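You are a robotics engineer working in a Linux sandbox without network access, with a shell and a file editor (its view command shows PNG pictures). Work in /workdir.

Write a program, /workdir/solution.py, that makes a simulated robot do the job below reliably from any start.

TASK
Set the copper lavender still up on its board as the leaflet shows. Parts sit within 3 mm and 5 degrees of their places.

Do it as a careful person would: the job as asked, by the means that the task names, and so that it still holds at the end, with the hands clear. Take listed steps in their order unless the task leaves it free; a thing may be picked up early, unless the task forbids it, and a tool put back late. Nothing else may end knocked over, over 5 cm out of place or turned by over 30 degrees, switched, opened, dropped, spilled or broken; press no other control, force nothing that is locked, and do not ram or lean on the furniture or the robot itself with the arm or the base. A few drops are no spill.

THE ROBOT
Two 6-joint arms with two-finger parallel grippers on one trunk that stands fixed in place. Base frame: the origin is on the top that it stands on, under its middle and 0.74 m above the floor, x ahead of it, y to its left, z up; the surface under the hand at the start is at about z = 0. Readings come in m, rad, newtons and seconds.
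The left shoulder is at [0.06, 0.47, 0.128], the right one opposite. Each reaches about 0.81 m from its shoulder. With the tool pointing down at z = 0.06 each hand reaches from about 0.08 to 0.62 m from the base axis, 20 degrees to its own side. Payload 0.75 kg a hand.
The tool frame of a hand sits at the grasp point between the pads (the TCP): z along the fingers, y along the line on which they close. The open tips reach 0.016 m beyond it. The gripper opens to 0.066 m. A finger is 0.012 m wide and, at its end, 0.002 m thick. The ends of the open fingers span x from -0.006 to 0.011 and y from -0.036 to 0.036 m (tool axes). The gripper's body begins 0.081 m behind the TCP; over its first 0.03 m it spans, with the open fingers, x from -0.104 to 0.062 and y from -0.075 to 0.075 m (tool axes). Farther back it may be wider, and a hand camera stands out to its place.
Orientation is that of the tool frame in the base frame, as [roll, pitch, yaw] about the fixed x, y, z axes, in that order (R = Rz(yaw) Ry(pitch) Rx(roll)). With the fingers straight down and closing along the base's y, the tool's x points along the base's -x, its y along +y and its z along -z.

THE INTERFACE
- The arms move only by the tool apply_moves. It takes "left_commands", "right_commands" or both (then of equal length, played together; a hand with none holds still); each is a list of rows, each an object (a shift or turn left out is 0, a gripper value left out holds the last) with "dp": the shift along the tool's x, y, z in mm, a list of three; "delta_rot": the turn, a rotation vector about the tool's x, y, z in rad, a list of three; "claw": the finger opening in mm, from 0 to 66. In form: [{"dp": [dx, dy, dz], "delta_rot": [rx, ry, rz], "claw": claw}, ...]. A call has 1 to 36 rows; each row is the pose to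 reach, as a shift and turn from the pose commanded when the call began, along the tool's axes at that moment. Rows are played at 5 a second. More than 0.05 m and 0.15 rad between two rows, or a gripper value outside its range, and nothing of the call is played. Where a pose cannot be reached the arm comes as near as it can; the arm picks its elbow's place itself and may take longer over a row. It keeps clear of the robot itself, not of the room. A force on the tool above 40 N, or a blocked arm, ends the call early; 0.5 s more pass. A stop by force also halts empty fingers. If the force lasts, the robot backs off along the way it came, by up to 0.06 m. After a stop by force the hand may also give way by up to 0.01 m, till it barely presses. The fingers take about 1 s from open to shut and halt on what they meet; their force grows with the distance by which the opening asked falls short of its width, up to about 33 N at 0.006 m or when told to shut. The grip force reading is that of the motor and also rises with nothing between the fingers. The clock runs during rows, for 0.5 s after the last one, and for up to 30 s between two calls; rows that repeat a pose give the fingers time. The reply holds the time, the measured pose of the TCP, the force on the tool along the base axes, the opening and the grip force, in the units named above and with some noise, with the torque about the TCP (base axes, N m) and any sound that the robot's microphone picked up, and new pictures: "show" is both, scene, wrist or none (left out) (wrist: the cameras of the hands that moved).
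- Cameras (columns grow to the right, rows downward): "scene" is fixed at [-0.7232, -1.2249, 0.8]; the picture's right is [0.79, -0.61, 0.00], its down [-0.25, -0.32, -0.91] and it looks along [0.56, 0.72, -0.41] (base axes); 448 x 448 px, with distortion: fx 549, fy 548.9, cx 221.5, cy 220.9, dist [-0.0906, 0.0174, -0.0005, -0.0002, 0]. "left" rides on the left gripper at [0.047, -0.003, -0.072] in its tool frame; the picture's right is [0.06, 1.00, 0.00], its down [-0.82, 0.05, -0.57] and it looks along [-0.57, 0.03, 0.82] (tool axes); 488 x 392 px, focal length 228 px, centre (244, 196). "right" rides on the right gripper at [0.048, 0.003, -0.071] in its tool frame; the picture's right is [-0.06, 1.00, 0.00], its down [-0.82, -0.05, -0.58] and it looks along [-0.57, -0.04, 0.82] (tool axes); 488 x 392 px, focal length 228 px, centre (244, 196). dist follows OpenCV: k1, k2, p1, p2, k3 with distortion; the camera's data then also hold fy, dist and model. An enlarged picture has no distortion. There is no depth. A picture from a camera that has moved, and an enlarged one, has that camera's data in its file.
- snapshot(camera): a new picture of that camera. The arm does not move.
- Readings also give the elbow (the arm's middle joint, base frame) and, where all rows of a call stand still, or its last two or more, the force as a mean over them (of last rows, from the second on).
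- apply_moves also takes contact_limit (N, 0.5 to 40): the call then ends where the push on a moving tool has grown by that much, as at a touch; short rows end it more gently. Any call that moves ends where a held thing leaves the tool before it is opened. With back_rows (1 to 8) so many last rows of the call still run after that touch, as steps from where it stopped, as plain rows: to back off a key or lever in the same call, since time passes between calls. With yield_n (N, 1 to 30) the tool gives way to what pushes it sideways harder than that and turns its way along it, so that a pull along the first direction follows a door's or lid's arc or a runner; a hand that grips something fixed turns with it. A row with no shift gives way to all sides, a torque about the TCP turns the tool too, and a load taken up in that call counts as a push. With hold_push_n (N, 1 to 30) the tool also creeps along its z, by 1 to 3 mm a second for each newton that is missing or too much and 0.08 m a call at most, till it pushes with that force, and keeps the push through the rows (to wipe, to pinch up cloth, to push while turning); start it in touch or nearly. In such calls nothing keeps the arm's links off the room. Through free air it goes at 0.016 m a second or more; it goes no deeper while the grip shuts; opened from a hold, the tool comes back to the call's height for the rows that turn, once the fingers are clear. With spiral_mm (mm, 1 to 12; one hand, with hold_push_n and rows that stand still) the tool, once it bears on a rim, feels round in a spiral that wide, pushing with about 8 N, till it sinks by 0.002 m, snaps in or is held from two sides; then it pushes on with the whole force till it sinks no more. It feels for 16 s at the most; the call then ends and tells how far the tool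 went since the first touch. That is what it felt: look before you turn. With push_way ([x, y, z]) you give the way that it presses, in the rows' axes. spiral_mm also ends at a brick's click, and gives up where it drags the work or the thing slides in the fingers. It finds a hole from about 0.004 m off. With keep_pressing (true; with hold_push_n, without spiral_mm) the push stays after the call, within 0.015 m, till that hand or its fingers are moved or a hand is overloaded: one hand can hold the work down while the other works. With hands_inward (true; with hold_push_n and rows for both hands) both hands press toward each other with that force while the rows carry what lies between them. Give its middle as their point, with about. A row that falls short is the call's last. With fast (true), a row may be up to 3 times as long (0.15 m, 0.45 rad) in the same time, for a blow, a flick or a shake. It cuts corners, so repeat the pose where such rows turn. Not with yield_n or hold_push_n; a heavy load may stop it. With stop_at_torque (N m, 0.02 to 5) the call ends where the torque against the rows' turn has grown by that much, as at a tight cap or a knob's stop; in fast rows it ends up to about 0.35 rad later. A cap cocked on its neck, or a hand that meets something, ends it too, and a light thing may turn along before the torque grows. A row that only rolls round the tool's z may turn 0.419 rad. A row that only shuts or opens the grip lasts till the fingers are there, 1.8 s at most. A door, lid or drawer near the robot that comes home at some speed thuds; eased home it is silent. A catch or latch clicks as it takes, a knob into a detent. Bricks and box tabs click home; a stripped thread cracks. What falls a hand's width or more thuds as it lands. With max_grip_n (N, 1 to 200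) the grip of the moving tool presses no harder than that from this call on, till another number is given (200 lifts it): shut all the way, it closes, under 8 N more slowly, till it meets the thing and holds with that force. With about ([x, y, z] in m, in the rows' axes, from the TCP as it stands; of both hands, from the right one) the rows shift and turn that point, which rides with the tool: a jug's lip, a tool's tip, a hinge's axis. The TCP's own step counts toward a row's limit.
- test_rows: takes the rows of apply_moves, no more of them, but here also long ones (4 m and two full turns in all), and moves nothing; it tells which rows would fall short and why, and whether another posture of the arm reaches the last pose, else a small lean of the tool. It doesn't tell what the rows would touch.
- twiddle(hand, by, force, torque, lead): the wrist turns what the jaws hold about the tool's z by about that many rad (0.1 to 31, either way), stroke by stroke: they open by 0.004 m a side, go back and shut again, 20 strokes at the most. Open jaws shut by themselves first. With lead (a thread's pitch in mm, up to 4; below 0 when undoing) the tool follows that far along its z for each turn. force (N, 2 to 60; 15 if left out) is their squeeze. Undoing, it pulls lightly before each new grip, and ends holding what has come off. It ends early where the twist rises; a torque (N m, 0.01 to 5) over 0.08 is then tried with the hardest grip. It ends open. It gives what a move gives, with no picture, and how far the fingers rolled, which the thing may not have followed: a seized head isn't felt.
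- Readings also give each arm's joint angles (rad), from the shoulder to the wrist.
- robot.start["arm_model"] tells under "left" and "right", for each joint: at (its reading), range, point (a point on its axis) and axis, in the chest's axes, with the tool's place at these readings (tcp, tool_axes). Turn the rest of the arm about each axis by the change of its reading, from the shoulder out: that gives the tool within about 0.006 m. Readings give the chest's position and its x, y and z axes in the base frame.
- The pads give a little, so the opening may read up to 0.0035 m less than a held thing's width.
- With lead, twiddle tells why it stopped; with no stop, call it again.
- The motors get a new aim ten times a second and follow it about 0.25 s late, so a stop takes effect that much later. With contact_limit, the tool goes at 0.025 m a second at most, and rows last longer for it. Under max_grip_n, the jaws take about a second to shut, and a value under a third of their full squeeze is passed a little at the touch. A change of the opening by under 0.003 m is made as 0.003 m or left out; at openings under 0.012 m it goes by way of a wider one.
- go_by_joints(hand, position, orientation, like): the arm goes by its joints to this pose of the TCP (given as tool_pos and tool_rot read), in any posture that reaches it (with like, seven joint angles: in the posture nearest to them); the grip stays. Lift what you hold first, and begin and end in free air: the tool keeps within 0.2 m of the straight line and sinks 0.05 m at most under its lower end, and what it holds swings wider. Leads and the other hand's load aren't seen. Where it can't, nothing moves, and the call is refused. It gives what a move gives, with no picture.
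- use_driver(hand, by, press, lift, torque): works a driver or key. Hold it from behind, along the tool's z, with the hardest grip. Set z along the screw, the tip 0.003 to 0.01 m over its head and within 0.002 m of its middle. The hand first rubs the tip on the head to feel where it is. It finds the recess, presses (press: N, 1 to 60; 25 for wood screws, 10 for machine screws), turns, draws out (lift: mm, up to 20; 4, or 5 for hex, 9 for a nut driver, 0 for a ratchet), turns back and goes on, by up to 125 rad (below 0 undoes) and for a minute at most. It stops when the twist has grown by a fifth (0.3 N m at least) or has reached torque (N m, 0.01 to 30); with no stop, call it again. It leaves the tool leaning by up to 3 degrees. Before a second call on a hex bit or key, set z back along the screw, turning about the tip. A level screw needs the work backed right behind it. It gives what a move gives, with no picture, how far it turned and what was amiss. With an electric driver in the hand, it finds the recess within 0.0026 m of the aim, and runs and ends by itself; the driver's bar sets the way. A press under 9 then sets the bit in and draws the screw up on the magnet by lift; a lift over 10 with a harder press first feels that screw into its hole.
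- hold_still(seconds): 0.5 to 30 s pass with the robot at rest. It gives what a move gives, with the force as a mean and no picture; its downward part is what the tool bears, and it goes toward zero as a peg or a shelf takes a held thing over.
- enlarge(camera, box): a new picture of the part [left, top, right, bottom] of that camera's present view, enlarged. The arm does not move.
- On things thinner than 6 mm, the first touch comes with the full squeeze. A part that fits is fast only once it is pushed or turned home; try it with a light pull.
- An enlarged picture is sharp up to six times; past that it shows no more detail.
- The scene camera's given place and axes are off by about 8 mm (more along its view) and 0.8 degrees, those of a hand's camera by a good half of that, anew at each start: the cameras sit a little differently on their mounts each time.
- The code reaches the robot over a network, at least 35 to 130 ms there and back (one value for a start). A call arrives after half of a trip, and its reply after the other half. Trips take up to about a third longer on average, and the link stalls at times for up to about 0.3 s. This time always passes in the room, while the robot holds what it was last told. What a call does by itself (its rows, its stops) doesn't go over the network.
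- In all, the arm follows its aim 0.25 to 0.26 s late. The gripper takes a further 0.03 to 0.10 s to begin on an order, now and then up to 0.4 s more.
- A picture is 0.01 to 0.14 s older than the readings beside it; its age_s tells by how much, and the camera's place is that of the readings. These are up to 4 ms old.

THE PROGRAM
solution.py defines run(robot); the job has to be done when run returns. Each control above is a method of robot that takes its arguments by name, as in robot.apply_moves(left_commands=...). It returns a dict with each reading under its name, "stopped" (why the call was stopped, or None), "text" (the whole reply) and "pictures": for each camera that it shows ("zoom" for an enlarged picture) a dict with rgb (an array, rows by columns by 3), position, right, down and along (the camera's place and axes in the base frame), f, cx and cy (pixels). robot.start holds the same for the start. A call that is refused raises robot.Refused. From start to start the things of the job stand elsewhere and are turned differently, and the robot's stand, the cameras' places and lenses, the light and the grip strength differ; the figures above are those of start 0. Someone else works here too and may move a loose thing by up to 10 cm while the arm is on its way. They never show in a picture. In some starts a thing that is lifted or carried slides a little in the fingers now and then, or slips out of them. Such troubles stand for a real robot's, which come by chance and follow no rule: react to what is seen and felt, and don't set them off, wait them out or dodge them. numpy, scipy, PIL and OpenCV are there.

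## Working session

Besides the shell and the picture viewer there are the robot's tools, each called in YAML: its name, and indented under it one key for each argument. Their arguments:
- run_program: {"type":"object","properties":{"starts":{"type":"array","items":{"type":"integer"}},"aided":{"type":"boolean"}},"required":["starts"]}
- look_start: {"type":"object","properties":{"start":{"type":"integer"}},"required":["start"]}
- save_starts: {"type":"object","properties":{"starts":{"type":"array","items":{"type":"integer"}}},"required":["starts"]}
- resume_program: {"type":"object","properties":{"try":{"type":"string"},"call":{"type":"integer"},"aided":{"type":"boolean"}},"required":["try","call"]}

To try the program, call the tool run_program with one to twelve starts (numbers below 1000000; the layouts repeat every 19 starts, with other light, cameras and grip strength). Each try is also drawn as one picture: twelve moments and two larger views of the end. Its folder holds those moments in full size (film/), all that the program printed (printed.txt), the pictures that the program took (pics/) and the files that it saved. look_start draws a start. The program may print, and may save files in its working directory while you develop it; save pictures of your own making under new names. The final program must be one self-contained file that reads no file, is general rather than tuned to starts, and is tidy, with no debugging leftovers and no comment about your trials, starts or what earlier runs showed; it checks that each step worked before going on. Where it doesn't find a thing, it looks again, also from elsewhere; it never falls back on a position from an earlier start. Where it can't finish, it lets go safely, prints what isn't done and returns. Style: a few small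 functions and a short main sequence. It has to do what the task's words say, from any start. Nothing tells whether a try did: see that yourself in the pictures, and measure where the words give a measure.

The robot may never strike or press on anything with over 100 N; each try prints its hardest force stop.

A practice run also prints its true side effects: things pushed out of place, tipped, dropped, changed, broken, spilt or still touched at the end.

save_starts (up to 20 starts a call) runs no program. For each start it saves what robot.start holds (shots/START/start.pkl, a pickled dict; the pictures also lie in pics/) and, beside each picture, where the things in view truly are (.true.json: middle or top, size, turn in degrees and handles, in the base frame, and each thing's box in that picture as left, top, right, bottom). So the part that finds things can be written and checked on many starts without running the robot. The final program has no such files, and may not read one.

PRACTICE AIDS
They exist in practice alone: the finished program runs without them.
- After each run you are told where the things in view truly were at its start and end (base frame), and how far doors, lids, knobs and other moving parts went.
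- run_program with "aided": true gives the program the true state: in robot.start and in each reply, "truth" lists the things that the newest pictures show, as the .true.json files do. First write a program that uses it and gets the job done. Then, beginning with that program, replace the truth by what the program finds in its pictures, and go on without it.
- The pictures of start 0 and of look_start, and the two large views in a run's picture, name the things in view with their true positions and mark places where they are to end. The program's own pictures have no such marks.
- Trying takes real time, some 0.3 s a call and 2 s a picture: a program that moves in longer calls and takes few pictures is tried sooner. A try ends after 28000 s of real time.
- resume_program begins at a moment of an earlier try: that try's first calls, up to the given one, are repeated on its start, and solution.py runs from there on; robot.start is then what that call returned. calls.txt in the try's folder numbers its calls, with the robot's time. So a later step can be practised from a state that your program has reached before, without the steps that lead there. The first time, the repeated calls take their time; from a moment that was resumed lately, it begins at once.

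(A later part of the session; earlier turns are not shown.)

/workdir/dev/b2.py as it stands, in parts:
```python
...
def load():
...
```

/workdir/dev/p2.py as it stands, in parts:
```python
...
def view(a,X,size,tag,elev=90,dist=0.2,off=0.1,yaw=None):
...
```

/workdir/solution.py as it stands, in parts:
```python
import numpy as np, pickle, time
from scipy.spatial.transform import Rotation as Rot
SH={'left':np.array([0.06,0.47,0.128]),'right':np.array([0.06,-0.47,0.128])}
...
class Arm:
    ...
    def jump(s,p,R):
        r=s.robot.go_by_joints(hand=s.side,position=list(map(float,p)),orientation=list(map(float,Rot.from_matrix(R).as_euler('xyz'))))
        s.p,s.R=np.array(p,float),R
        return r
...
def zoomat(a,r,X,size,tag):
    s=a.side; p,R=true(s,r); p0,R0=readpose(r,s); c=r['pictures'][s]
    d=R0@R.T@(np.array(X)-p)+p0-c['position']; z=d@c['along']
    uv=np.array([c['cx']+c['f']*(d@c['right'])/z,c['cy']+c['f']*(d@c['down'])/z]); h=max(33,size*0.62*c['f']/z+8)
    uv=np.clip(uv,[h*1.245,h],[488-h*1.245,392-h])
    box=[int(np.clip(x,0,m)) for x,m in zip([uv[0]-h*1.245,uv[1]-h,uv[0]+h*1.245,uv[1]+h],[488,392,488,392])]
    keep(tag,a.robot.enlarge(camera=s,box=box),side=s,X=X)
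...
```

View /workdir/view/a.png

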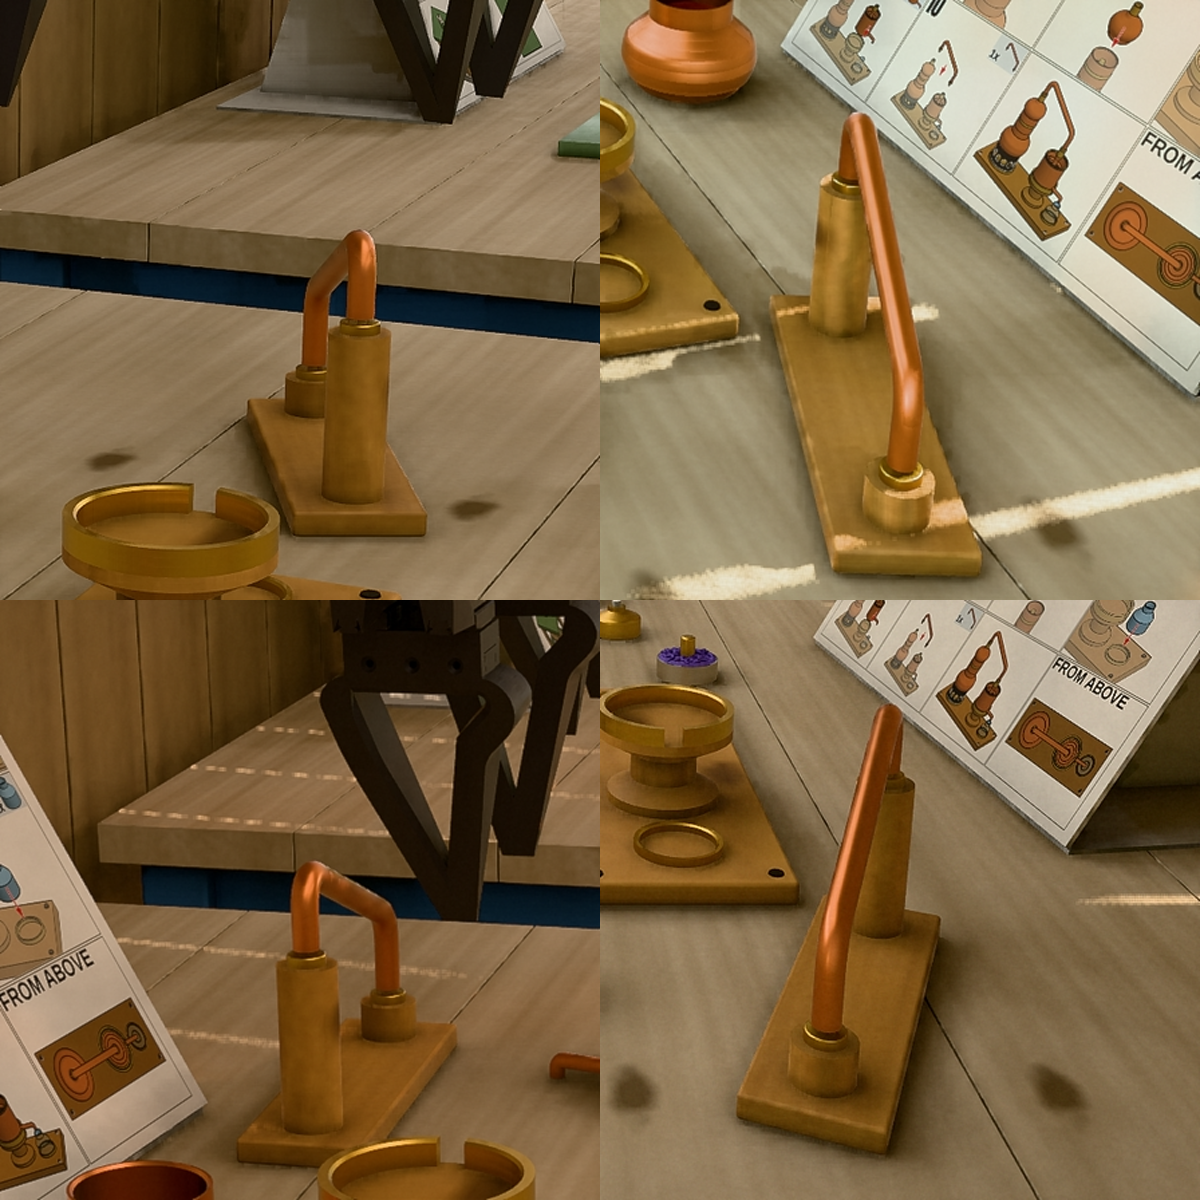

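View /workdir/view/b.png

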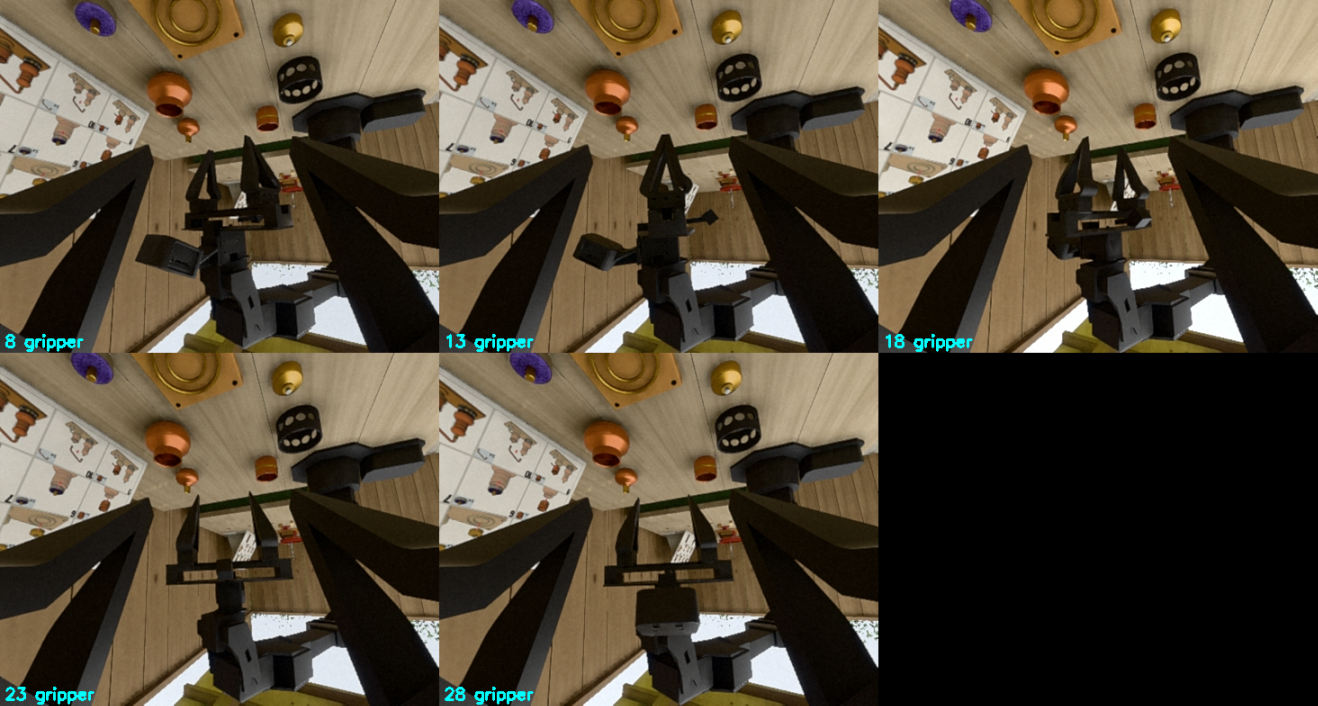

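```bash
mkdir -p /workdir/src; cd /workdir; cat > src/a_geo.py <<'EOF'
"""Sets the copper lavender still up on its board. Lengths are in mm, angles in rad.

Every part has a shape model that is fitted to the edges in the hand cameras' pictures. One
Kalman filter holds the poses of all things together with the errors of both arms and cameras.
While one hand sets a part down, the other hand's camera watches from the side.
"""
import itertools

import cv2
import numpy as np
from numpy.linalg import inv, norm
from scipy.spatial.transform import Rotation

RANDOM = np.random.default_rng(0)
DOWN = np.diag([-1., 1, -1, 1])


class Trouble(Exception):
    """A step did not work."""


# ------------------------------------------------------------------------------------ geometry

def frame(x=0., y=0., z=0., yaw=0., tilt=0., lean=0.):
    pose = np.eye(4)
    pose[:3, :3] = Rotation.from_euler('ZYX', [yaw, -tilt, lean]).as_matrix()
    pose[:3, 3] = x, y, z
    return pose


def rigid(place, axes):
    return np.vstack([np.c_[axes, place], [0, 0, 0, 1]])


def step(twist):
    return rigid(twist[:3], Rotation.from_rotvec(twist[3:]).as_matrix())


def between(a, b):
    """The shift and turn that lead from pose a to pose b, in the axes of a."""
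    change = inv(a) @ b
    return np.r_[change[:3, 3], Rotation.from_matrix(change[:3, :3]).as_rotvec()]


def twists(pose):
    """Columns: the motions that unit shifts along and turns about the pose's own axes make."""
    axes = pose[:3, :3]
    return np.block([[axes, np.cross(pose[:3, 3], axes.T).T], [np.zeros((3, 3)), axes]])


def carry(pose, points):
    return points @ np.swapaxes(pose[..., :3, :3], -1, -2) + pose[..., None, :3, 3]


def unit(vectors):
    return vectors / (norm(vectors, axis=-1, keepdims=True) + 1e-12)


def heading(pose):
    return np.arctan2(pose[1, 0], pose[0, 0])


def wrap(angle):
    return (angle + np.pi) % (2 * np.pi) - np.pi


def chop(corners, spacing):
    """Evenly spaced points along a polyline, and its direction at each."""
    legs = np.diff(corners, axis=0)
    run = np.r_[0, np.cumsum(norm(legs, axis=1))]
    at = np.arange(min(spacing, run[-1]) / 2, run[-1], spacing)
    leg = np.searchsorted(run, at) - 1
    way = unit(legs)[leg]
    return corners[leg] + way * (at - run[leg])[:, None], way


def circle(radius, z, count):
    angle = np.arange(count) * 2 * np.pi / count
    return np.c_[radius * np.cos(angle), radius * np.sin(angle), np.full(count, z)]


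# -------------------------------------------------------------------------------------- shapes
# contour() gives rows of: a point of an edge seen from the eye, its direction, its weight.

class Lathe:
    """A turned solid: (radius, height, how well a crease shows there), up the outside first."""

    def __init__(self, outline, x=0, y=0):
        self.outline, self.at = np.array(outline, float), np.array([x, y, 0.])
        corners = self.outline[:, :2]
        self.radius, self.low, self.high = corners[:, 0].max(), *np.sort(corners[:, 1])[[0, -1]]
        solid = np.zeros((int(8 * (self.high - self.low)) + 16, int(8 * self.radius) + 16), np.uint8)
        cv2.fillPoly(solid, [np.int32((corners - [0, self.low - 1]) * 128)], 1, shift=4)
        self.solid = cv2.erode(solid, np.ones((5, 5))) > 0

    def contour(self, eye, spacing):
        eye = eye - self.at
        far, bearing = np.hypot(*eye[:2]) + 1e-6, np.arctan2(eye[1], eye[0])
        corners = self.outline[:, :2]
        legs = np.roll(corners, -1, 0) - corners
        slope, level = legs[:, 1] * far, legs[:, 0] * (corners[:, 1] - eye[2]) - legs[:, 1] * corners[:, 0]
        rows = [np.zeros((0, 7))]
        for i, (radius, z, crease) in enumerate(self.outline):
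            if radius > 0 and crease >= 0:
                points = circle(radius, z, max(10, int(2 * np.pi * radius / spacing)))
                side = np.cos(np.arctan2(points[:, 1], points[:, 0]) - bearing)
                before, after = (slope[k] * side + level[k] > 0 for k in (i - 1, i))
                convex = legs[i - 1, 0] * legs[i, 1] > legs[i - 1, 1] * legs[i, 0]
                weight = np.where(before != after, convex, crease * before)
                rows.append(np.c_[points, np.cross([0, 0, 1], points), weight][weight > 0])
            if slope[i] > abs(level[i]) and norm(legs[i]) > spacing / 2:
                for angle in bearing + np.arccos(-level[i] / slope[i]) * np.array([-1, 1]):
                    spin = np.array([[np.cos(angle), np.sin(angle), 0], [0, 0, 1]])
                    points, way = chop(np.array([corners[i], corners[i] + legs[i]]) @ spin, spacing)
                    rows.append(np.c_[points, way, np.ones(len(way))])
        return np.vstack(rows) + np.r_[self.at, 0, 0, 0, 0]

    def hides(self, points, eye):
        points, way = points - self.at, unit(eye - points)
        size = np.hypot(self.radius, (self.high - self.low) / 2)
        to_middle = [0, 0, (self.low + self.high) / 2] - points
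        along = (to_middle * way).sum(1)
        near = (norm(np.cross(to_middle, way), axis=1) < size) & (along > -size)
        runs = np.maximum(along[near, None] + np.arange(-size, size, 1.), 0)
        ray = points[near, None] + runs[..., None] * way[near, None]
        rows = np.clip((ray[..., 2] - self.low + 1) * 8 + .5, 0, self.solid.shape[0] - 1)
        columns = np.minimum(np.hypot(ray[..., 0], ray[..., 1]) * 8 + .5, self.solid.shape[1] - 1)
        near[near] = self.solid[rows.astype(int), columns.astype(int)].any(1)
        return near


class Tube:
    """A round tube along a polyline; with no radius, a sharp edge."""

    def __init__(self, corners, radius=0):
        self.corners, self.radius = np.array(corners, float), radius

    def contour(self, eye, spacing):
        points, way = chop(self.corners, spacing)
        sight = unit(points - eye)
        across = np.cross(way, sight)
        sides = (-self.radius, self.radius) if self.radius else (0,)
        rows = [np.c_[points + side * unit(across), way, np.ones(len(way))] for side in sides]
        return np.vstack([side[norm(across, axis=1) > .3] for side in rows])

    def hides(self, points, eye):
        to_axis, way = chop(self.corners, 3)[0] - points[:, None], unit(eye - points)[:, None]
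        along = (to_axis * way).sum(2)
        return ((along > 0) & ((to_axis ** 2).sum(2) - along ** 2 < (.85 * self.radius) ** 2)).any(1)
EOF
cat > src/b_shapes.py <<'EOF'


def rim(outer, bevel, inner, low, high):
    return [(outer, low, .3), (outer, high, 1), (bevel, high, 1), (inner, high - bevel + inner, 1), (inner, low, .3)]


def socket(high):
    return [(8.8, high - 16, 1), (8.8, high, 1), (7.35, high, 1), (5.3, high - 2, 1), (5.3, high - 12, -1), (0, high - 12, 0)]


def spigot(x, collar):
    return Lathe([(0, collar - 11, 0), (4.5, collar - 11, 1), (4.5, collar, 0), (9, collar, .5), (9, collar + 3, 1),
                  (6, collar + 3, 1), (0, collar + 3, 0)], x)


def post(x, high):
    return Lathe([(0, 10, 0), (14, 10, .3), (14, high, .3), (0, high, 0)], x)


def finger(opening, side):
    """Corners of a finger in the tool's frame: the two edges of its pad, then its back."""
    pad = np.array([(8.1, -.3, 16.6), (-1.25, -.2, 17.1), (21, 6.3, -23.4), (-13.3, 2.6, -23), (8.1, 2.6, 16.6),
                    (21, 16, -23), (31, 0, -50), (31, 24, -50), (28, 0, -70), (28, 26, -70), (-25, 0, -60), (-25, 26, -60)])
    return (pad + [0, opening / 2, 0]) * [1, side, 1]


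BOARD_TOP, STOVE_X, STAND_X, FLASK_X = 14.5, -95, 45, 117.2
SCREWS = np.array([(x, y, BOARD_TOP + .5) for x in (-149, 149) for y in (-49, 49)])
PIPE_LINE = [(-70, 0, 92), (-70, 0, 118), (-68.5, 0, 124), (-64, 0, 128.5), (-58, 0, 130), (-52, 0, 128.7), (59, 0, 79),
             (65, 0, 75), (68.7, 0, 69.5), (70, 0, 62), (70, 0, 32)]
SHAPES = dict(
    board=[*(Lathe([(0, BOARD_TOP, 0), (3.8, BOARD_TOP, 1), (3.8, z, 0), (0, z, 0)], x, y) for x, y, z in SCREWS),
           Lathe(rim(44.1, 42, 41, BOARD_TOP, 18.5), STOVE_X), Lathe(rim(25.6, 23.8, 23, BOARD_TOP, 17.5), STOVE_X),
           Lathe(rim(25, 22.8, 21.8, BOARD_TOP, 19.5), FLASK_X), Lathe(rim(41, 36.9, 35.6, 62.8, 73.7), STAND_X),
           Lathe([(0, BOARD_TOP, 0), (34, BOARD_TOP, .3), (34, 20.5, .3), (17.5, 20.5, 0), (17.5, 55, 0), (39.2, 55, .3),
                  (39.2, 62.8, -1), (0, 62.8, 0)], STAND_X)],
    burner=[Lathe([(0, 0, 0), (22, 0, 1), (22, 14.1, 0), (21.1, 16, 0), (8, 21.5, .5), (8, 25.5, 1), (3.6, 25.5, 1),
                   (3.6, 31, 0), (0, 31, 0)])],
    ring=[Lathe([(40, 0, 1), (40, 48, 0), (37, 48, 0), (37, 0, 1)])],
    boiler=[Lathe([(0, 0, 0), (35.6, 0, 1), (35.6, 8.4, 0), (42.4, 8.4, 1), (44.3, 14, 0), (45.9, 20, 0), (46, 26, 0),
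                   (44.7, 30, 0), (43.7, 33, 0), (41.8, 36, 0), (28.3, 48.6, 1), (28.3, 64, 1), (27, 64, 1),
                   (25.7, 62.7, 1), (25.7, 48.6, 0), (0, 48.6, -1)])],
    column=[Lathe([(24.2, 0, 1), (24.2, 7.9, 0), (28.5, 7.9, 1), (28.5, 26, .5), (29.2, 29, 0), (28.5, 32, .5),
                   (28.5, 50, 1), (26.8, 50, 1), (25.6, 48.8, 1), (25.6, 10.1, .5), (21.9, 10.1, .5), (21.9, 0, 1)])],
    sieve=[Lathe([(0, 0, 0), (24.2, 0, .5), (24.2, 15, .3), (23, 15, 1), (21, 17.5, -1), (5.9, 19, .5), (5.9, 33, .3),
                  (4.9, 34, 0), (0, 34, 0)])],
    head=[Lathe([(0, 0, 0), (22.5, 0, 1), (24.3, 6, 0), (29.4, 11, 0), (31.7, 16, 0), (32.5, 20, 0), (32, 24, 0),
                 (30.3, 28, 0), (28.1, 31, 0), (24, 34, 0), (16, 38, 0), (11.5, 41, 0), *socket(62)])],
    flask=[Lathe([(0, 0, 0), (21, 0, 1), (21, 19.7, 0), (10.6, 30.8, .5), (10.6, 39, .7), (9.3, 39, .3), (9.3, 30, -1), (0, 30, 0)])],
    cooler=[Lathe([(0, 0, 0), (34, 0, 1), (34, 65, .5), (35, 66.5, 0), (34.5, 67.6, 0), (33.5, 68, 0), (31, 67.4, 1),
                   (31, 40, -1), (0, 40, 0)]), Lathe([(0, 76.5, 0), *socket(92.5)]),
            Tube([(35, 0, 11), (68, 0, 8), (71.5, 0, 6), (72.5, 0, 2)], 3.5)],
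    pipe=[Tube(PIPE_LINE, 6), spigot(-70, 89), spigot(70, 29)],
    holder=[post(-70, 89), post(70, 29)],
    leaflet=[])
EOF
cat > src/c_arm.py <<'EOF'


# ---------------------------------------------------------------------------------------- arms

UPPER_ARM, FOREARM, HAND = (59.55, 0, 300), 300, 199.8
LINKS = [frame(), frame(), frame(*UPPER_ARM), frame(z=FOREARM), frame(), frame()]
JOINT_AXES = [5, 4, 4, 5, 4, 5]
JOINT_LOW, JOINT_HIGH = np.array([-2.9, -1.2, .6, -1.5, .3, -2.8]), np.array([2.9, 1.14, 2.9, 1.5, 2.12, 2.8])
LENS = frame(47, 0, -72)
PAD_X, TIP_Z = 3.4, 17
HAND_BALLS = np.array([*((0, y, -100, 20) for y in range(-66, 67, 22)), (-84, -12, -122, 35), (-84, 12, -122, 35),
                       (-45, 0, -122, 20), (50, 0, -84, 14), (0, 0, -130, 32), (0, 0, -165, 35), (0, 0, -HAND, 42)])


def pack(vectors):
    """Tool poses for rows of x, y, z, yaw, tilt, lean."""
    poses = np.tile(np.eye(4), (len(vectors), 1, 1))
    poses[:, :3, :3] = Rotation.from_euler('ZYX', vectors[:, 3:] * [1, -1, 1]).as_matrix()
    poses[:, :3, 3] = vectors[:, :3]
    return poses @ DOWN


def gravity(q):
    """How hard the arm's own weight bends shoulder, elbow and wrist, as three columns."""
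    moments = np.array([1.2, .9, .25]) * np.sin(np.cumsum(q[[1, 2, 4]]) + [.2, 0, 0])
    return np.eye(6)[:, [1, 2, 4]] * np.cumsum(moments[::-1])[::-1]


class Arm:
    """One arm: its readings, the errors in them, and moves that allow for its friction."""

    def __init__(self, robot, side, slot):
        self.robot, self.side, self.slot = robot, side, slot
        self.sign = 1 if side == 'left' else -1
        self.shoulder = np.array([60, 470. * self.sign, 128])
        self.errors = np.zeros(15)
        self.friction = np.array([[-3, 2, 0, -2, -6, -4], [3, 36, 17, 2, 6, 4]]) / 1000
        self.read(robot.start)
        self.aim, self.lag, self.last_seen = self.reading, np.zeros(6), self.q

    def read(self, reply):
        self.reply = reply
        self.reading = rigid(np.array(reply[self.side + '_tool_pos']) * 1000,
                             Rotation.from_euler('xyz', reply[self.side + '_tool_rot']).as_matrix())
        self.q = self.solve(self.reading[None])[0]
        self.opening = reply[self.side + '_gripper_width'] * 1000

    def chain(self, q):
        """The frames of the six joints and of the tool."""
        frames = [frame(*self.shoulder)]
        for link, axis, angle in zip(LINKS, JOINT_AXES, q):
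            frames.append(frames[-1] @ link @ step(np.eye(6)[axis] * angle))
        return frames[1:] + [frames[-1] @ frame(z=HAND)]

    def solve(self, poses):
        wrist = poses[:, :3, 3] - HAND * poses[:, :3, 2] - self.shoulder
        waist, out, far = np.arctan2(wrist[:, 1], wrist[:, 0]), norm(wrist[:, :2], axis=1), norm(wrist, axis=1)
        length, crook = norm(UPPER_ARM), np.arctan2(UPPER_ARM[0], UPPER_ARM[2])
        cosine = (length ** 2 + far ** 2 - FOREARM ** 2) / (2 * length * far)
        upper = np.arctan2(out, wrist[:, 2]) - np.arccos(np.clip(cosine, -1, 1))
        fore = np.arctan2(out - length * np.sin(upper), wrist[:, 2] - length * np.cos(upper))
        rest = Rotation.from_euler('ZY', np.c_[waist, fore]).inv() * Rotation.from_matrix(poses[:, :3, :3])
        return np.c_[waist, upper - crook, fore - upper + crook, rest.as_euler('ZYZ')]

    def slack(self, poses):
        """How far each pose keeps the joints from the ends of their ranges."""
        q = self.solve(poses)
        return np.minimum(q - JOINT_LOW, JOINT_HIGH - q).min(1)

    def misreading(self, q):
        return self.errors[:6] + gravity(q) @ self.errors[6:9]

    def tool(self, q=None):
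        q = self.q if q is None else q
        return self.chain(q + self.misreading(q))[-1]

    def spread(self, q, size):
        """How the tool's pose depends on the filter's state."""
        frames = self.chain(q + self.misreading(q))
        joints = np.array([twists(pose)[:, axis] for pose, axis in zip(frames, JOINT_AXES)]).T
        result = np.zeros((6, size))
        result[:, self.slot[:9]] = np.c_[joints, joints @ gravity(q)]
        return result

    def unpack(self, pose):
        """x, y, z, yaw, tilt, lean of a tool pose, the yaw counted from the arm's own direction."""
        ahead = np.arctan2(*(pose[:3, 3] - self.shoulder)[1::-1])
        yaw, pitch, lean = Rotation.from_matrix((pose @ DOWN)[:3, :3]).as_euler('ZYX')
        return np.r_[pose[:3, 3], ahead + wrap(yaw - ahead), -pitch, lean]

    def balls(self, poses, opening=None):
        """Balls (x, y, z, radius) that cover the hand, the forearm and, given an opening, the fingers."""
        local = HAND_BALLS
        for up in (3, 10, 19, 30, 44, 60) if opening is not None else ():
            size = 1.5 + up / 6
            local = np.vstack([local, [(PAD_X + x * (3.5 + up / 5), y * (opening / 2 + size), TIP_Z - up, size + up / 20)
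                                       for x in (-1, 1) for y in (-1, 1)]])
        q = self.solve(poses)
        elbow = self.shoulder + Rotation.from_euler('ZY', q[:, :2]).apply(UPPER_ARM)
        wrist = poses[:, :3, 3] - HAND * poses[:, :3, 2]
        forearm = wrist[:, None] + (elbow - wrist)[:, None] * np.linspace(.15, 1, 7)[:, None]
        radii = np.tile(np.r_[local[:, 3], [38] * 7], (len(poses), 1))
        return np.dstack([np.hstack([carry(poses, local[:, :3]), forearm]), radii])

    def play(self, aims, claw=None):
        """Sends poses, as the robot reads them, in calls of at most 36 rows."""
        rows = []
        for aim in aims:
            last = rows[-1] if rows else self.aim
            change = between(last, aim)
            count = int(max(norm(change[:3]) / 45, norm(change[3:]) / .135)) + 1
            rows += [last @ step(change * (k + 1) / count) for k in range(count)]
        for first in range(0, len(rows), 36):
            changes = [between(self.aim, row).tolist() for row in rows[first:first + 36]]
            grip = {} if claw is None else {'claw': float(claw)}
            commands = [{'dp': change[:3], 'delta_rot': change[3:], **grip} for change in changes]
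            self.read(self.robot.apply_moves(**{self.side + '_commands': commands}))
            self.aim = self.reading if self.reply['stopped'] else rows[first:first + 36][-1]
            if self.reply['stopped']:
                self.lag = np.zeros(6)
                raise Trouble(f'the {self.side} arm was stopped: {self.reply["stopped"]}')

    def steer(self, path, free=True):
        """Follows joint readings. Each joint is led by the amount that friction holds it back."""
        aims, last, way = [], self.q, np.zeros(6)
        for q in path:
            way = np.where(abs(q - last) > 2e-4, np.sign(q - last), way)
            self.lag = np.choose(np.int32(way), [self.friction.mean(0), *self.friction], mode='wrap')
            if not aims:
                aims.append(self.chain(last - self.lag)[-1])
            aims.append(self.chain(q - self.lag)[-1])
            last = q
        self.play(aims + aims[-1:] * 2)
        if free:
            self.friction += .6 * np.clip(self.q - last, -.008, .008) * np.array([way > 0, way < 0])

    def readings_for(self, poses):
        return [q - self.misreading(q - self.misreading(q)) for q in self.solve(poses)]

    def line(self, corners, spacing):
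        """Tool poses on straight lines through the corners; a turn counts as 250 mm per rad."""
        scale = np.array([1, 1, 1, 250, 250, 250])
        vectors = [np.linspace(a, b, int(norm((b - a) * scale) / spacing) + 2)[1:] for a, b in zip(corners, corners[1:])]
        return pack(np.vstack(vectors))

    def glide(self, goal, spacing=8, free=True):
        self.steer(self.readings_for(self.line([self.unpack(self.tool()), self.unpack(goal)], spacing)), free)

    def grip(self, opening):
        self.play([self.aim] * 4, claw=opening)
EOF
cat > src/d_see.py <<'EOF'


# -------------------------------------------------------------------------------------- seeing

class View:
    """A picture from a hand's camera, with the robot's own parts masked out."""

    def __init__(self, picture, arm, other):
        self.arm, self.q, self.rgb = arm, arm.q, picture['rgb']
        self.focal, self.centre = picture['f'], np.array([picture['cx'], picture['cy']]) - .5
        axes = Rotation.from_matrix(np.array([picture[key] for key in ('right', 'down', 'along')]).T)
        self.mount = inv(arm.reading @ LENS) @ rigid(np.array(picture['position']) * 1000, axes.as_matrix())
        self.lab = cv2.GaussianBlur(cv2.cvtColor(np.float32(self.rgb) / 255, cv2.COLOR_RGB2Lab), (0, 0), .6)
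        self.hands = [(hand, hand.q, hand.opening) for hand in (arm, other)]

    def lens(self):
        return self.arm.tool(self.q) @ LENS @ step(self.arm.errors[9:])

    def camera(self):
        return self.lens() @ self.mount

    def pixels(self, local):
        return local[..., :2] / np.maximum(local[..., 2:], 5) * self.focal + self.centre

    def clear(self):
        """1 where nothing of the robot is in the way."""
        mask, inward = np.ones(self.rgb.shape[:2], np.uint8), inv(self.camera())
        for hand, q, opening in self.hands:
            tool = hand.tool(q)
            for side in (-1, 1):
                corners = carry(inward @ tool, finger(opening, side))
                if hand is self.arm or corners[:, 2].min() > 20:
                    hull = cv2.convexHull(np.int32(self.pixels(corners)))
                    cv2.fillConvexPoly(mask, hull, 0)
                    cv2.polylines(mask, [hull], True, 0, 5 + int(2 * self.focal / max(corners[0, 2], 80)))
            for ball in hand.balls(tool[None])[0] if hand is not self.arm else ():
                centre = carry(inward, ball[None, :3])[0]
                if centre[2] > 1.5 * ball[3]:
                    size = ball[3] * self.focal * norm(centre) / centre[2] ** 2
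                    cv2.circle(mask, np.int32(self.pixels(centre)).tolist(), int(size), 0, -1)
        return mask

    def edges(self, pixels, normals, reach):
        """The six strongest edges across each point, within its reach: offsets and strengths."""
        run = np.arange(-np.ceil(reach.max()) - 1, np.ceil(reach.max()) + 1.1, .5)
        profile = 0
        for aside in (-1.5, 0, 1.5):
            grid = np.float32((pixels + aside * normals[:, ::-1] * [1, -1])[:, None] + run[:, None] * normals[:, None])
            profile += cv2.remap(self.lab, grid, None, cv2.INTER_CUBIC, borderMode=cv2.BORDER_REPLICATE) / 3
        slope = norm(profile[:, 2:] - profile[:, :-2], axis=2)
        left, middle, right = slope[:, :-2], slope[:, 1:-1], slope[:, 2:]
        peak = (middle > left) & (middle >= right) & (abs(run[2:-2]) <= reach[:, None])
        offsets = run[2:-2] + .25 * peak * (left - right) / np.minimum(left - 2 * middle + right, -1e-6)
        best = np.argsort(-middle * peak, axis=1)[:, :6]
        strength = np.take_along_axis(middle * peak, best, 1)
        return np.take_along_axis(offsets, best, 1), strength ** 2 / (strength ** 2 + 2.5 ** 2) * (1 + strength / 20) ** .5


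class Thing:
    """A thing's shape and pose; while it is held, the pose is counted from the tool."""

    def __init__(self, name, pieces, slot):
        self.name, self.pieces, self.slot = name, pieces, slot
        self.pose, self.hand = None, None

    def place(self):
        return self.hand.tool() @ self.pose if self.hand else self.pose


def match(gains, offsets, strength, noise, start, reach, tries):
    """The state, in standard deviations, that lays the most contour points on edges."""
    basis = np.linalg.svd(gains, full_matrices=False)[2][:24]
    gains, states = gains @ basis.T, start @ basis.T + RANDOM.normal(size=(tries, len(basis))) * (np.arange(tries) > 0)[:, None]
    for shrink in .65 ** np.arange(10):
        width = .8 ** 2 + (reach * shrink) ** 2
        pull = strength * np.exp(-(offsets - (states @ gains.T)[..., None]) ** 2 / (2 * width[:, None]))
        total = pull.sum(2) + 1e-9
        weight = total / (total + .25) / (noise * width / .8 ** 2)
        normal = np.eye(len(basis)) + (gains.T * weight[:, None]) @ gains
        states = np.linalg.solve(normal, ((weight * (pull * offsets).sum(2) / total) @ gains)[..., None])[..., 0]
    best = np.argmax(np.log1p(total / .25) @ (.8 ** 2 / noise) - (states ** 2).sum(1) / 2)
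    return states[best] @ basis, weight[best], np.minimum(pull[best].max(1) / .5, 1)


class Belief:
    """A Kalman filter over the errors of the arms and the poses of the things."""

    def __init__(self, robot):
        self.arms = [Arm(robot, side, np.arange(15) + 15 * k) for k, side in enumerate(('left', 'right'))]
        self.things = {name: Thing(name, pieces, np.arange(6) + 30 + 6 * k) for k, (name, pieces) in enumerate(SHAPES.items())}
        self.size = 30 + 6 * len(SHAPES)
        self.doubt = np.zeros((self.size, self.size))
        for arm in self.arms:
            self.loosen(arm, [.035] * 6 + [.006] * 3 + [3.5] * 3 + [.006] * 3)

    def other(self, arm):
        return self.arms[arm is self.arms[0]]

    def loosen(self, item, sigmas, axes=None):
        root = np.diag(sigmas) if axes is None else twists(axes) @ np.diag(sigmas)
        self.doubt[np.ix_(item.slot[:len(root)], item.slot[:len(root)])] += root @ root.T

    def put(self, thing, pose, sigmas, hand=None):
        thing.pose, thing.hand = pose, hand
        self.doubt[thing.slot], self.doubt[:, thing.slot] = 0, 0
        self.loosen(thing, sigmas)

    def shift(self, change):
        for arm in self.arms:
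            arm.errors = arm.errors + change[arm.slot]
        for thing in self.things.values():
            if thing.pose is not None:
                thing.pose = thing.pose @ step(change[thing.slot])

    def look(self, arm, at=None, size=0):
        """A picture from the hand's camera, enlarged round a place if one is given."""
        self.loosen(arm, [min(.0002 + .003 * norm(arm.q - arm.last_seen), .0012)] * 6)
        arm.last_seen = arm.q
        if at is None:
            return View(arm.robot.snapshot(camera=arm.side)['pictures'][arm.side], arm, self.other(arm))
        wide = View(arm.robot.start['pictures'][arm.side], arm, self.other(arm))
        wide.mount = arm.mount
        local = carry(inv(wide.camera()), at[None])[0]
        full = np.array(wide.rgb.shape[1::-1])
        half = full / 2 * np.clip(size * wide.focal / local[2] / full[1], 1 / 6, 1)
        middle = np.clip(wide.pixels(local), half, full - half)
        box = np.int32(np.round(np.r_[middle - half, middle + half])).tolist()
        return View(arm.robot.enlarge(camera=arm.side, box=box)['pictures']['zoom'], arm, self.other(arm))

    def visible(self, view, thing, clear):
        """The thing's contour points that the view can show, in the base frame."""
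        camera, pose = view.camera(), thing.place()
        eye = carry(inv(pose), camera[None, :3, 3])[0]
        rows = np.vstack([piece.contour(eye, 6 * norm(eye) / view.focal) for piece in thing.pieces])
        rows = np.c_[carry(pose, rows[:, :3]), rows[:, 3:6] @ pose[:3, :3].T, rows[:, 6]]
        pixels = np.float32(view.pixels(carry(inv(camera), rows[:, :3])))
        if clear is not None and len(rows):
            rows = rows[cv2.remap(clear, pixels[None], None, cv2.INTER_NEAREST)[0] > 0]
        for other in self.things.values():
            if other.pose is not None and clear is not None:
                inward = inv(other.place())
                for piece in other.pieces:
                    rows = rows[~piece.hides(carry(inward, rows[:, :3]), carry(inward, camera[None, :3, 3])[0])]
        return rows

    def gains(self, view, thing, points, normals):
        """How far the points move along their normals in the picture as the state changes."""
        camera = view.camera()
        local = carry(inv(camera), points)
        pull = np.c_[normals, -(normals * local[:, :2]).sum(1) / local[:, 2]] * view.focal / local[:, 2:] @ camera[:3, :3].T
        motion = -view.arm.spread(view.q, self.size)
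        motion[:, view.arm.slot[9:]] -= twists(view.lens())
        motion[:, thing.slot] += twists(thing.place())
        if thing.hand:
            motion += thing.hand.spread(thing.hand.q, self.size)
        swelling = .003 * (pull * (points - points.mean(0))).sum(1)
        return np.c_[pull, np.cross(points, pull)] @ motion, swelling, view.focal / local[:, 2]

    def measure(self, view, thing, clear, root, blur):
        """The thing's contour in one view: gains, edges near it, noise and search widths."""
        rows = self.visible(view, thing, clear)
        if len(rows) < 8:
            return None
        inward = inv(view.camera())
        pixels = view.pixels(carry(inward, rows[:, :3]))
        normals = unit(view.pixels(carry(inward, rows[:, :3] + .01 * unit(rows[:, 3:6]))) - pixels)[:, ::-1] * [1, -1]
        gains, swelling, scale = self.gains(view, thing, rows[:, :3], normals)
        reach = np.minimum(norm(gains @ root, axis=1) * blur, 20) + .5
        noise = (.4 ** 2 + (.12 * scale) ** 2) * max(1, len(rows) / 40) / rows[:, 6]
        return gains @ root, swelling, *view.edges(pixels, normals, 2.5 * reach + 2), noise, reach, rows[:, 6]

    def root(self):
        scale = np.sqrt(np.diag(self.doubt)) + 1e-12
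        values, vectors = np.linalg.eigh(self.doubt / scale / scale[:, None])
        return scale[:, None] * vectors[:, values > 1e-9] * np.sqrt(values[values > 1e-9])

    def fit(self, views, things, needed=.5, masked=True):
        """Fits things to the views. Gives the share of contour found; keeps the result if that is enough."""
        root = self.root()
        masks = [cv2.erode(view.clear(), np.ones((5, 5)), borderValue=0) if masked else None for view in views]
        state, share = np.zeros(root.shape[1]), 0
        for blur, tries in ((1, 32), (.25, 8), (.04, 1)):
            found = [self.measure(view, thing, mask, root, blur) for view, mask in zip(views, masks) for thing in things]
            found = [one for one in found if one]
            if not found:
                share = 0
                break
            gains, _, offsets, strength, noise, reach, worth = (np.concatenate(column) for column in zip(*found))
            offsets = offsets + (gains @ state)[:, None]
            gains = np.c_[gains, block_diag(*(one[1][:, None] for one in found))]
            new, weight, hits = match(gains, offsets, strength, noise, np.r_[state, [0] * len(found)], reach / 2, tries, blur)
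            self.shift(root @ (new[:len(state)] - state))
            state, share = new[:len(state)], np.average(hits, weights=worth)
        if share < needed:
            self.shift(-root @ state)
        else:
            self.doubt = root @ inv(np.eye(gains.shape[1]) + gains.T * weight @ gains)[:len(state), :len(state)] @ root.T
        return share
EOF
sed -i 's/def match(gains, offsets, strength, noise, start, reach, tries):/def match(gains, offsets, strength, noise, start, reach, tries, scatter):/; s/size=(tries, len(basis))) \* (np.arange(tries) > 0)\[:, None\]/size=(tries, len(basis))) * scatter * (np.arange(tries) > 0)[:, None]/' src/d_see.py
sed -i 's/^from scipy.spatial.transform import Rotation/from scipy.linalg import block_diag\nfrom scipy.spatial.transform import Rotation/' src/a_geo.py
cat > dev/mk.sh <<'EOF'
#!/bin/bash
# builds dev/sol.py (clean) and solution.py (clean + optional dev tails)
cd /workdir; cat src/[a-z]_*.py > dev/sol.py; cat dev/sol.py "$@" > solution.py
EOF
chmod +x dev/mk.sh; dev/mk.sh; python3 - <<'EOF'
import sys,pickle; sys.path.insert(0,'dev')
from sol import *
np.set_printoptions(precision=3,suppress=True,linewidth=200)
class R: pass
for k in range(0,19,2):
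    r=R(); r.start=pickle.load(open(f'shots/{k}/start.pkl','rb')); B=Belief(r)
    print(k,r.start['chest position'],[ (np.abs(a.q-np.array(r.start[a.side+'_joint angles'])[[0,1,3,4,5,6]]*[-a.sign,1,1,-a.sign,1,-a.sign]).max().round(4), norm(between(a.tool(),a.reading)).round(5), a.unpack(a.tool())[:3].round()) for a in B.arms])
EOF
```

```text
0 [-0.0001, 0.0002, 0.1279] [(np.float64(0.0026), np.float64(0.0), array([329., 133., 241.])), (np.float64(0.0013), np.float64(0.0), array([ 293., -199.,  286.]))]
2 [-0.0001, -0.0001, 0.1278] [(np.float64(0.0063), np.float64(0.0), array([351.,  54., 240.])), (np.float64(0.0019), np.float64(0.0), array([ 313., -165.,  242.]))]
4 [-0.0, 0.0001, 0.1281] [(np.float64(0.0021), np.float64(0.0), array([246., 339., 368.])), (np.float64(0.0073), np.float64(0.0), array([290.,  -8., 239.]))]
6 [0.0, -0.0001, 0.1282] [(np.float64(0.0005), np.float64(0.0), array([272., 101., 292.])), (np.float64(0.0026), np.float64(0.0), array([ 265., -118.,  294.]))]
8 [-0.0001, -0.0001, 0.1281] [(np.float64(0.0016), np.float64(0.0), array([364., 273., 241.])), (np.float64(0.0026), np.float64(0.0), array([286., -50., 279.]))]
10 [0.0, -0.0001, 0.128] [(np.float64(0.0025), np.float64(0.0), array([312., 169., 242.])), (np.float64(0.0016), np.float64(0.0), array([ 337., -109.,  242.]))]
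12 [0.0001, -0.0, 0.1281] [(np.float64(0.0027), np.float64(0.0), array([331., 128., 241.])), (np.float64(0.0008), np.float64(0.0), array([ 322., -146.,  242.]))]
14 [-0.0001, -0.0, 0.1279] [(np.float64(0.0007), np.float64(0.0), array([323., 147., 242.])), (np.float64(0.0016), np.float64(0.0), array([343., -90., 241.]))]
16 [0.0001, -0.0, 0.128] [(np.float64(0.0009), np.float64(0.0), array([324., 307., 285.])), (np.float64(0.003), np.float64(0.0), array([289., -26., 241.]))]
18 [0.0002, 0.0001, 0.128] [(np.float64(0.002), np.float64(0.0), array([323., 147., 270.])), (np.float64(0.0028), np.float64(0.0), array([ 264., -119.,  292.]))]
```

```bash
cd /workdir; cat > src/e_plan.py <<'EOF'


# ------------------------------------------------------------------------------ keeping clear
# Obstacles are upright cylinders: x, y, radius, bottom, top.

FIXTURES = [(0, 0, 1e4, -1e3, 0), (0, 0, 45, 0, 40), (0, 0, 25, 0, 900),
            *((60, y, radius, 0, high) for y in (-470, 470) for radius, high in ((105, 25), (65, 170)))]
UNSEEN = [(0, 0, 1e4, 0, 140), (900, 0, 340, 0, 270)]
BULK = dict(
    board=[*((x, y, 38, 0, 19) for x in range(-132, 133, 44) for y in (-30, 30)), (STAND_X, 0, 41, 0, 74)],
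    burner=[(0, 0, 22, 0, 31)], ring=[(0, 0, 40, 0, 48)], boiler=[(0, 0, 46, 0, 42), (0, 0, 29, 0, 64)],
    column=[(0, 0, 29, 0, 50)], sieve=[(0, 0, 24, 0, 19), (0, 0, 6, 0, 34)], head=[(0, 0, 33, 0, 38), (0, 0, 10, 0, 62)],
    flask=[(0, 0, 21, 0, 28), (0, 0, 11, 0, 39)], cooler=[(0, 0, 35, 0, 70), (0, 0, 9, 0, 93), (50, 0, 8, 0, 15), (68, 0, 8, 0, 12)],
    pipe=[(-70, 0, 9, 78, 136), (70, 0, 9, 18, 80), *((x, 0, 9, 94 - .45 * x, 115 - .45 * x) for x in range(-50, 60, 20))],
    holder=[*((x, 0, 36, 0, 10) for x in (-70, -25, 25, 70)), (-70, 0, 14, 0, 89), (70, 0, 14, 0, 29)],
    leaflet=[(x + 25, y, 25, 0, min(1.75 * x + 45, 270)) for x in range(0, 170, 33) for y in range(-200, 201, 25)])


def bulk(name, pose):
    local = np.array(BULK[name], float)
    places = carry(pose, np.c_[local[:, :2], local[:, 3]])
    return np.c_[places[:, :2], local[:, 2], places[:, 2], places[:, 2] + local[:, 4] - local[:, 3]]


def load_balls(name):
    """Small balls round the lower and upper rims of a part's bulk."""
    return np.vstack([np.c_[circle(radius - 3, z, 8) + [x, y, 0], [3] * 8]
                      for x, y, radius, low, high in BULK[name] for z in (low + 3, high - 3)])


def gaps(balls, posts):
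    """For each pose's balls, the smallest distance to an obstacle."""
    low, high = balls[..., :2].min((0, 1)) - 110, balls[..., :2].max((0, 1)) + 110
    posts = posts[((posts[:, :2] + posts[:, 2:3] > low) & (posts[:, :2] - posts[:, 2:3] < high)).all(1)]
    x, y, z, radius = np.float32(np.moveaxis(balls, -1, 0)[..., None])
    posts = np.float32(posts)
    aside = np.sqrt((x - posts[:, 0]) ** 2 + (y - posts[:, 1]) ** 2) - posts[:, 2]
    above = np.maximum(posts[:, 3] - z, z - posts[:, 4])
    apart = np.sqrt(np.maximum(aside, 0) ** 2 + np.maximum(above, 0) ** 2) + np.minimum(np.maximum(aside, above), 0)
    return (apart - radius).min((1, 2), initial=60)


def obstacles(world, arm=None, without=()):
    """All that stands about; given an arm, the other arm too."""
    posts = [FIXTURES] + [UNSEEN] * (world.things['leaflet'].pose is None)
    posts += [bulk(name, thing.place()) for name, thing in world.things.items()
              if thing.pose is not None and name not in without and not (arm and thing.hand is arm)]
    if arm:
        other = world.other(arm)
        x, y, z, radius = other.balls(other.tool()[None], other.opening)[0].T
        posts.append(np.c_[x, y, radius, z - radius, z + radius])
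    return np.vstack(posts)


def travel(world, arm, goal):
    """Takes the hand, and what it holds, to a pose by a short way that keeps clear of everything."""
    posts, start, end = obstacles(world, arm), arm.unpack(arm.tool()), arm.unpack(goal)
    held = [thing for thing in world.things.values() if thing.hand is arm]

    def room(poses):
        balls = [arm.balls(poses, arm.opening)]
        for thing in held:
            local = load_balls(thing.name)
            balls.append(np.dstack([carry(poses @ thing.pose, local[:, :3]), np.tile(local[:, 3], (len(poses), 1))]))
        return gaps(np.hstack(balls), posts)

    ends = pack(np.array([start, end]))
    end_room, least_slack = room(ends), min(0, *arm.slack(ends)) - .04
    for corners in routes(start, end):
        poses = arm.line(corners, 20)
        away = norm(poses[:, None, :3, 3] - ends[:, :3, 3], axis=2)
        needed = np.minimum((end_room - 2 + .25 * away).min(1), 20)
        if arm.slack(poses).min() >= least_slack and (room(poses) >= needed).all():
            return arm.steer(arm.readings_for(arm.line(corners, 22 if held else 32)))
    raise Trouble(f'the {arm.side} hand has no clear way')


def routes(start, end):
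    """Ways from one pose to another, as lists of corners, the plainest first."""
    yield [start, end]
    heights = max(start[2], end[2]) + np.array([0, 15, 30, 50, 75, 105, 140])
    for high in heights:
        yield [start, np.r_[start[:2], high, start[3:]], np.r_[end[:2], high, end[3:]], end]
    for tries in range(500):
        middle = start + (end - start) * np.r_[[RANDOM.random()] * 3, RANDOM.random(), [.5] * 2]
        middle[:3] += RANDOM.normal(size=3) * (40 + tries / 4) * [1, 1, .3] + [0, 0, RANDOM.choice(heights) - middle[2]]
        up_start, up_end = (np.eye(6)[2] * RANDOM.random() * max(middle[2] - pose[2], 0) for pose in (start, end))
        yield [start, start + up_start, middle, end + up_end, end]


def post_of(arm, x, y, z, yaw, tilt):
    """A tool pose given for the left arm, in degrees, and mirrored for the right one."""
    return frame(x, y * arm.sign, z, np.radians(yaw) * arm.sign, np.radians(tilt)) @ DOWN


def park(world, arm):
    travel(world, arm, post_of(arm, 300, 430, 290, -10, 0))
EOF
dev/mk.sh; cat > dev/cov.py <<'EOF'
import sys,pickle; sys.path.insert(0,'dev')
from sol import *
np.set_printoptions(precision=2,suppress=True,linewidth=200)
class R: pass
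r=R(); r.start=pickle.load(open('shots/0/start.pkl','rb')); B=Belief(r)
POSTS=[(270,70,310,0,3),(300,210,290,-80,5),(330,70,210,-35,0),(270,260,220,-55,30),(420,150,270,-130,5),(400,330,300,-150,5),(270,340,330,-110,0),(400,300,330,-20,8),(440,380,300,30,8),(330,430,340,60,0)]
gx,gy=np.meshgrid(np.arange(-100,800,50),np.arange(-600,651,50),indexing='ij'); G=np.c_[gx.ravel(),gy.ravel(),gx.ravel()*0+30.]
cnt=0
for a in B.arms:
    v=View(r.start['pictures'][a.side],a,B.other(a)); o=B.other(a); oq=o.solve(post_of(o,300,430,290,-10,0)[None])[0]
    for p in POSTS:
        T=post_of(a,*p); v.q=a.solve(T[None])[0]; v.hands=[(a,v.q,66),(o,oq,66)]; m=v.clear()
        L=carry(inv(v.camera()),G); uv=np.float32(v.pixels(L)); ok=(cv2.remap(m,uv[None],None,0)[0]>0)&(norm(L,axis=1)<650)&(L[:,2]>50); cnt=cnt+ok
        if a.sign>0:
            S=carry(inv(v.camera())@frame(310,10,0,-np.pi/2),SCREWS); ok=cv2.remap(m,np.float32(v.pixels(S))[None],None,0)[0]
            print(p,a.slack(T[None]),gaps(a.balls(T[None],66),np.vstack([FIXTURES,UNSEEN])),ok,v.q)
print(gy[0,::-1]//50);print(np.c_[cnt.reshape(gx.shape)[::-1,::-1],gx[::-1,0]])
EOF
python3 dev/cov.py
```

```text
(270, 70, 310, 0, 3) [0.09] [60.] [1 1 1 1] [-1.11  0.43  0.69  0.05  2.01 -1.09]
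(300, 210, 290, -80, 5) [0.43] [60.] [1 1 1 1] [-0.8  -0.05  1.42 -0.05  1.69  0.59]
(330, 70, 210, -35, 0) [0.39] [53.85] [0 1 1 0] [-0.98  0.45  0.99 -0.    1.7  -0.37]
(270, 260, 220, -55, 30) [0.67] [60.] [1 1 0 0] [-0.7  -0.53  2.18 -0.16  0.99  0.31]
(420, 150, 270, -130, 5) [0.05] [60.] [1 1 1 1] [-0.69  0.53  0.65 -0.09  1.95  1.54]
(400, 330, 300, -150, 5) [0.23] [60.] [1 1 0 0] [-0.35  0.1   1.21 -0.07  1.89  2.24]
(270, 340, 330, -110, 0) [0.22] [60.] [1 0 1 1] [-0.55 -0.32  1.55  0.    1.9   1.37]
(400, 300, 330, -20, 8) [0.34] [60.] [0 1 0 0] [-0.47  0.04  1.19  0.02  1.78 -0.12]
(440, 380, 300, 30, 8) [0.4] [60.] [0 0 0 0] [-0.28  0.07  1.25  0.1   1.72 -0.79]
(330, 430, 340, 60, 0) [0.19] [60.] [0 0 0 0] [-0.15 -0.22  1.43  0.    1.93 -1.19]
[ 13  12  11  10   9   8   7   6   5   4   3   2   1   0  -1  -2  -3  -4  -5  -6  -7  -8  -9 -10 -11 -12]
[[   1    1    1    1    1    1    2    2    2    3    4    3    4    6    4    3    4    3    2    2    2    1    1    1    1    1  750]
 [   2    2    1    1    1    1    2    5    4    4    5    4    6    8    5    4    5    4    4    5    2    1    1    1    1    2  700]
 [   3    2    2    2    1    1    3    6    5    5    5    5    7    7    8    5    5    5    5    6    3    1    1    2    2    2  650]
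 [   2    3    2    2    2    4    4    5    8    7    9    7    8    8    8    7    9    7    8    5    4    4    2    2    2    3  600]
 [   1    3    3    2    2    3    3    7    9    9    9    9    9    8    9    9    9    9    9    7    3    3    2    2    3    3  550]
 [   1    2    3    3    3    3    4    6    9   10   10    8   11   12   11    7   10   10    9    6    5    3    3    3    3    2  500]
 [   2    2    3    3    3    3    6    7    7    9   11    9   12   14   12    9   11    9    7    7    6    3    3    3    3    2  450]
 [   2    2    2    3    3    5    5    5    9   11    9   11   11   12   11   11    9   11    9    5    5    5    3    3    2    2  400]
 [   2    2    2    3    4    4    4    3   10   11   10   10   13   14   13   10    9   11   10    3    4    4    4    3    2    2  350]
 [   2    2    3    2    2    4    4    5    8    9   10   11   12   12   12   11   10    9    8    5    4    4    2    2    3    2  300]
 [   0    1    2    2    2    3    3    5    7    9   10   11   12   12   12   11    9    9    7    5    3    3    2    2    2    1  250]
 [   0    1    2    2    2    1    2    5    6    7    7    8    8    8    8    8    7    7    6    5    2    1    2    2    2    1  200]
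 [   1    1    2    2    2    1    1    3    4    4    4    8    7    8    7    8    4    4    4    3    1    1    2    2    2    1  150]
 [   1    1    2    1    1    1    1    2    3    4    5    6    6    6    6    6    5    5    3    2    1    1    1    1    2    1  100]
 [   1    1    1    1    1    1    1    2    1    3    4    4    5    4    5    4    4    3    1    2    1    1    1    1    1    1   50]
 [   0    0    0    1    1    1    1    1    1    1    2    4    5    2    5    4    2    1    1    1    1    1    1    1    0    0    0]
 [   0    0    0    0    1    1    1    1    1    1    1    0    1    4    1    0    1    1    1    1    1    1    1    0    0    0  -50]
 [   0    0    0    0    0    1    1    0    1    0    0    0    0    0    0    0    0    0    0    0    1    1    0    0    0    0 -100]]
```

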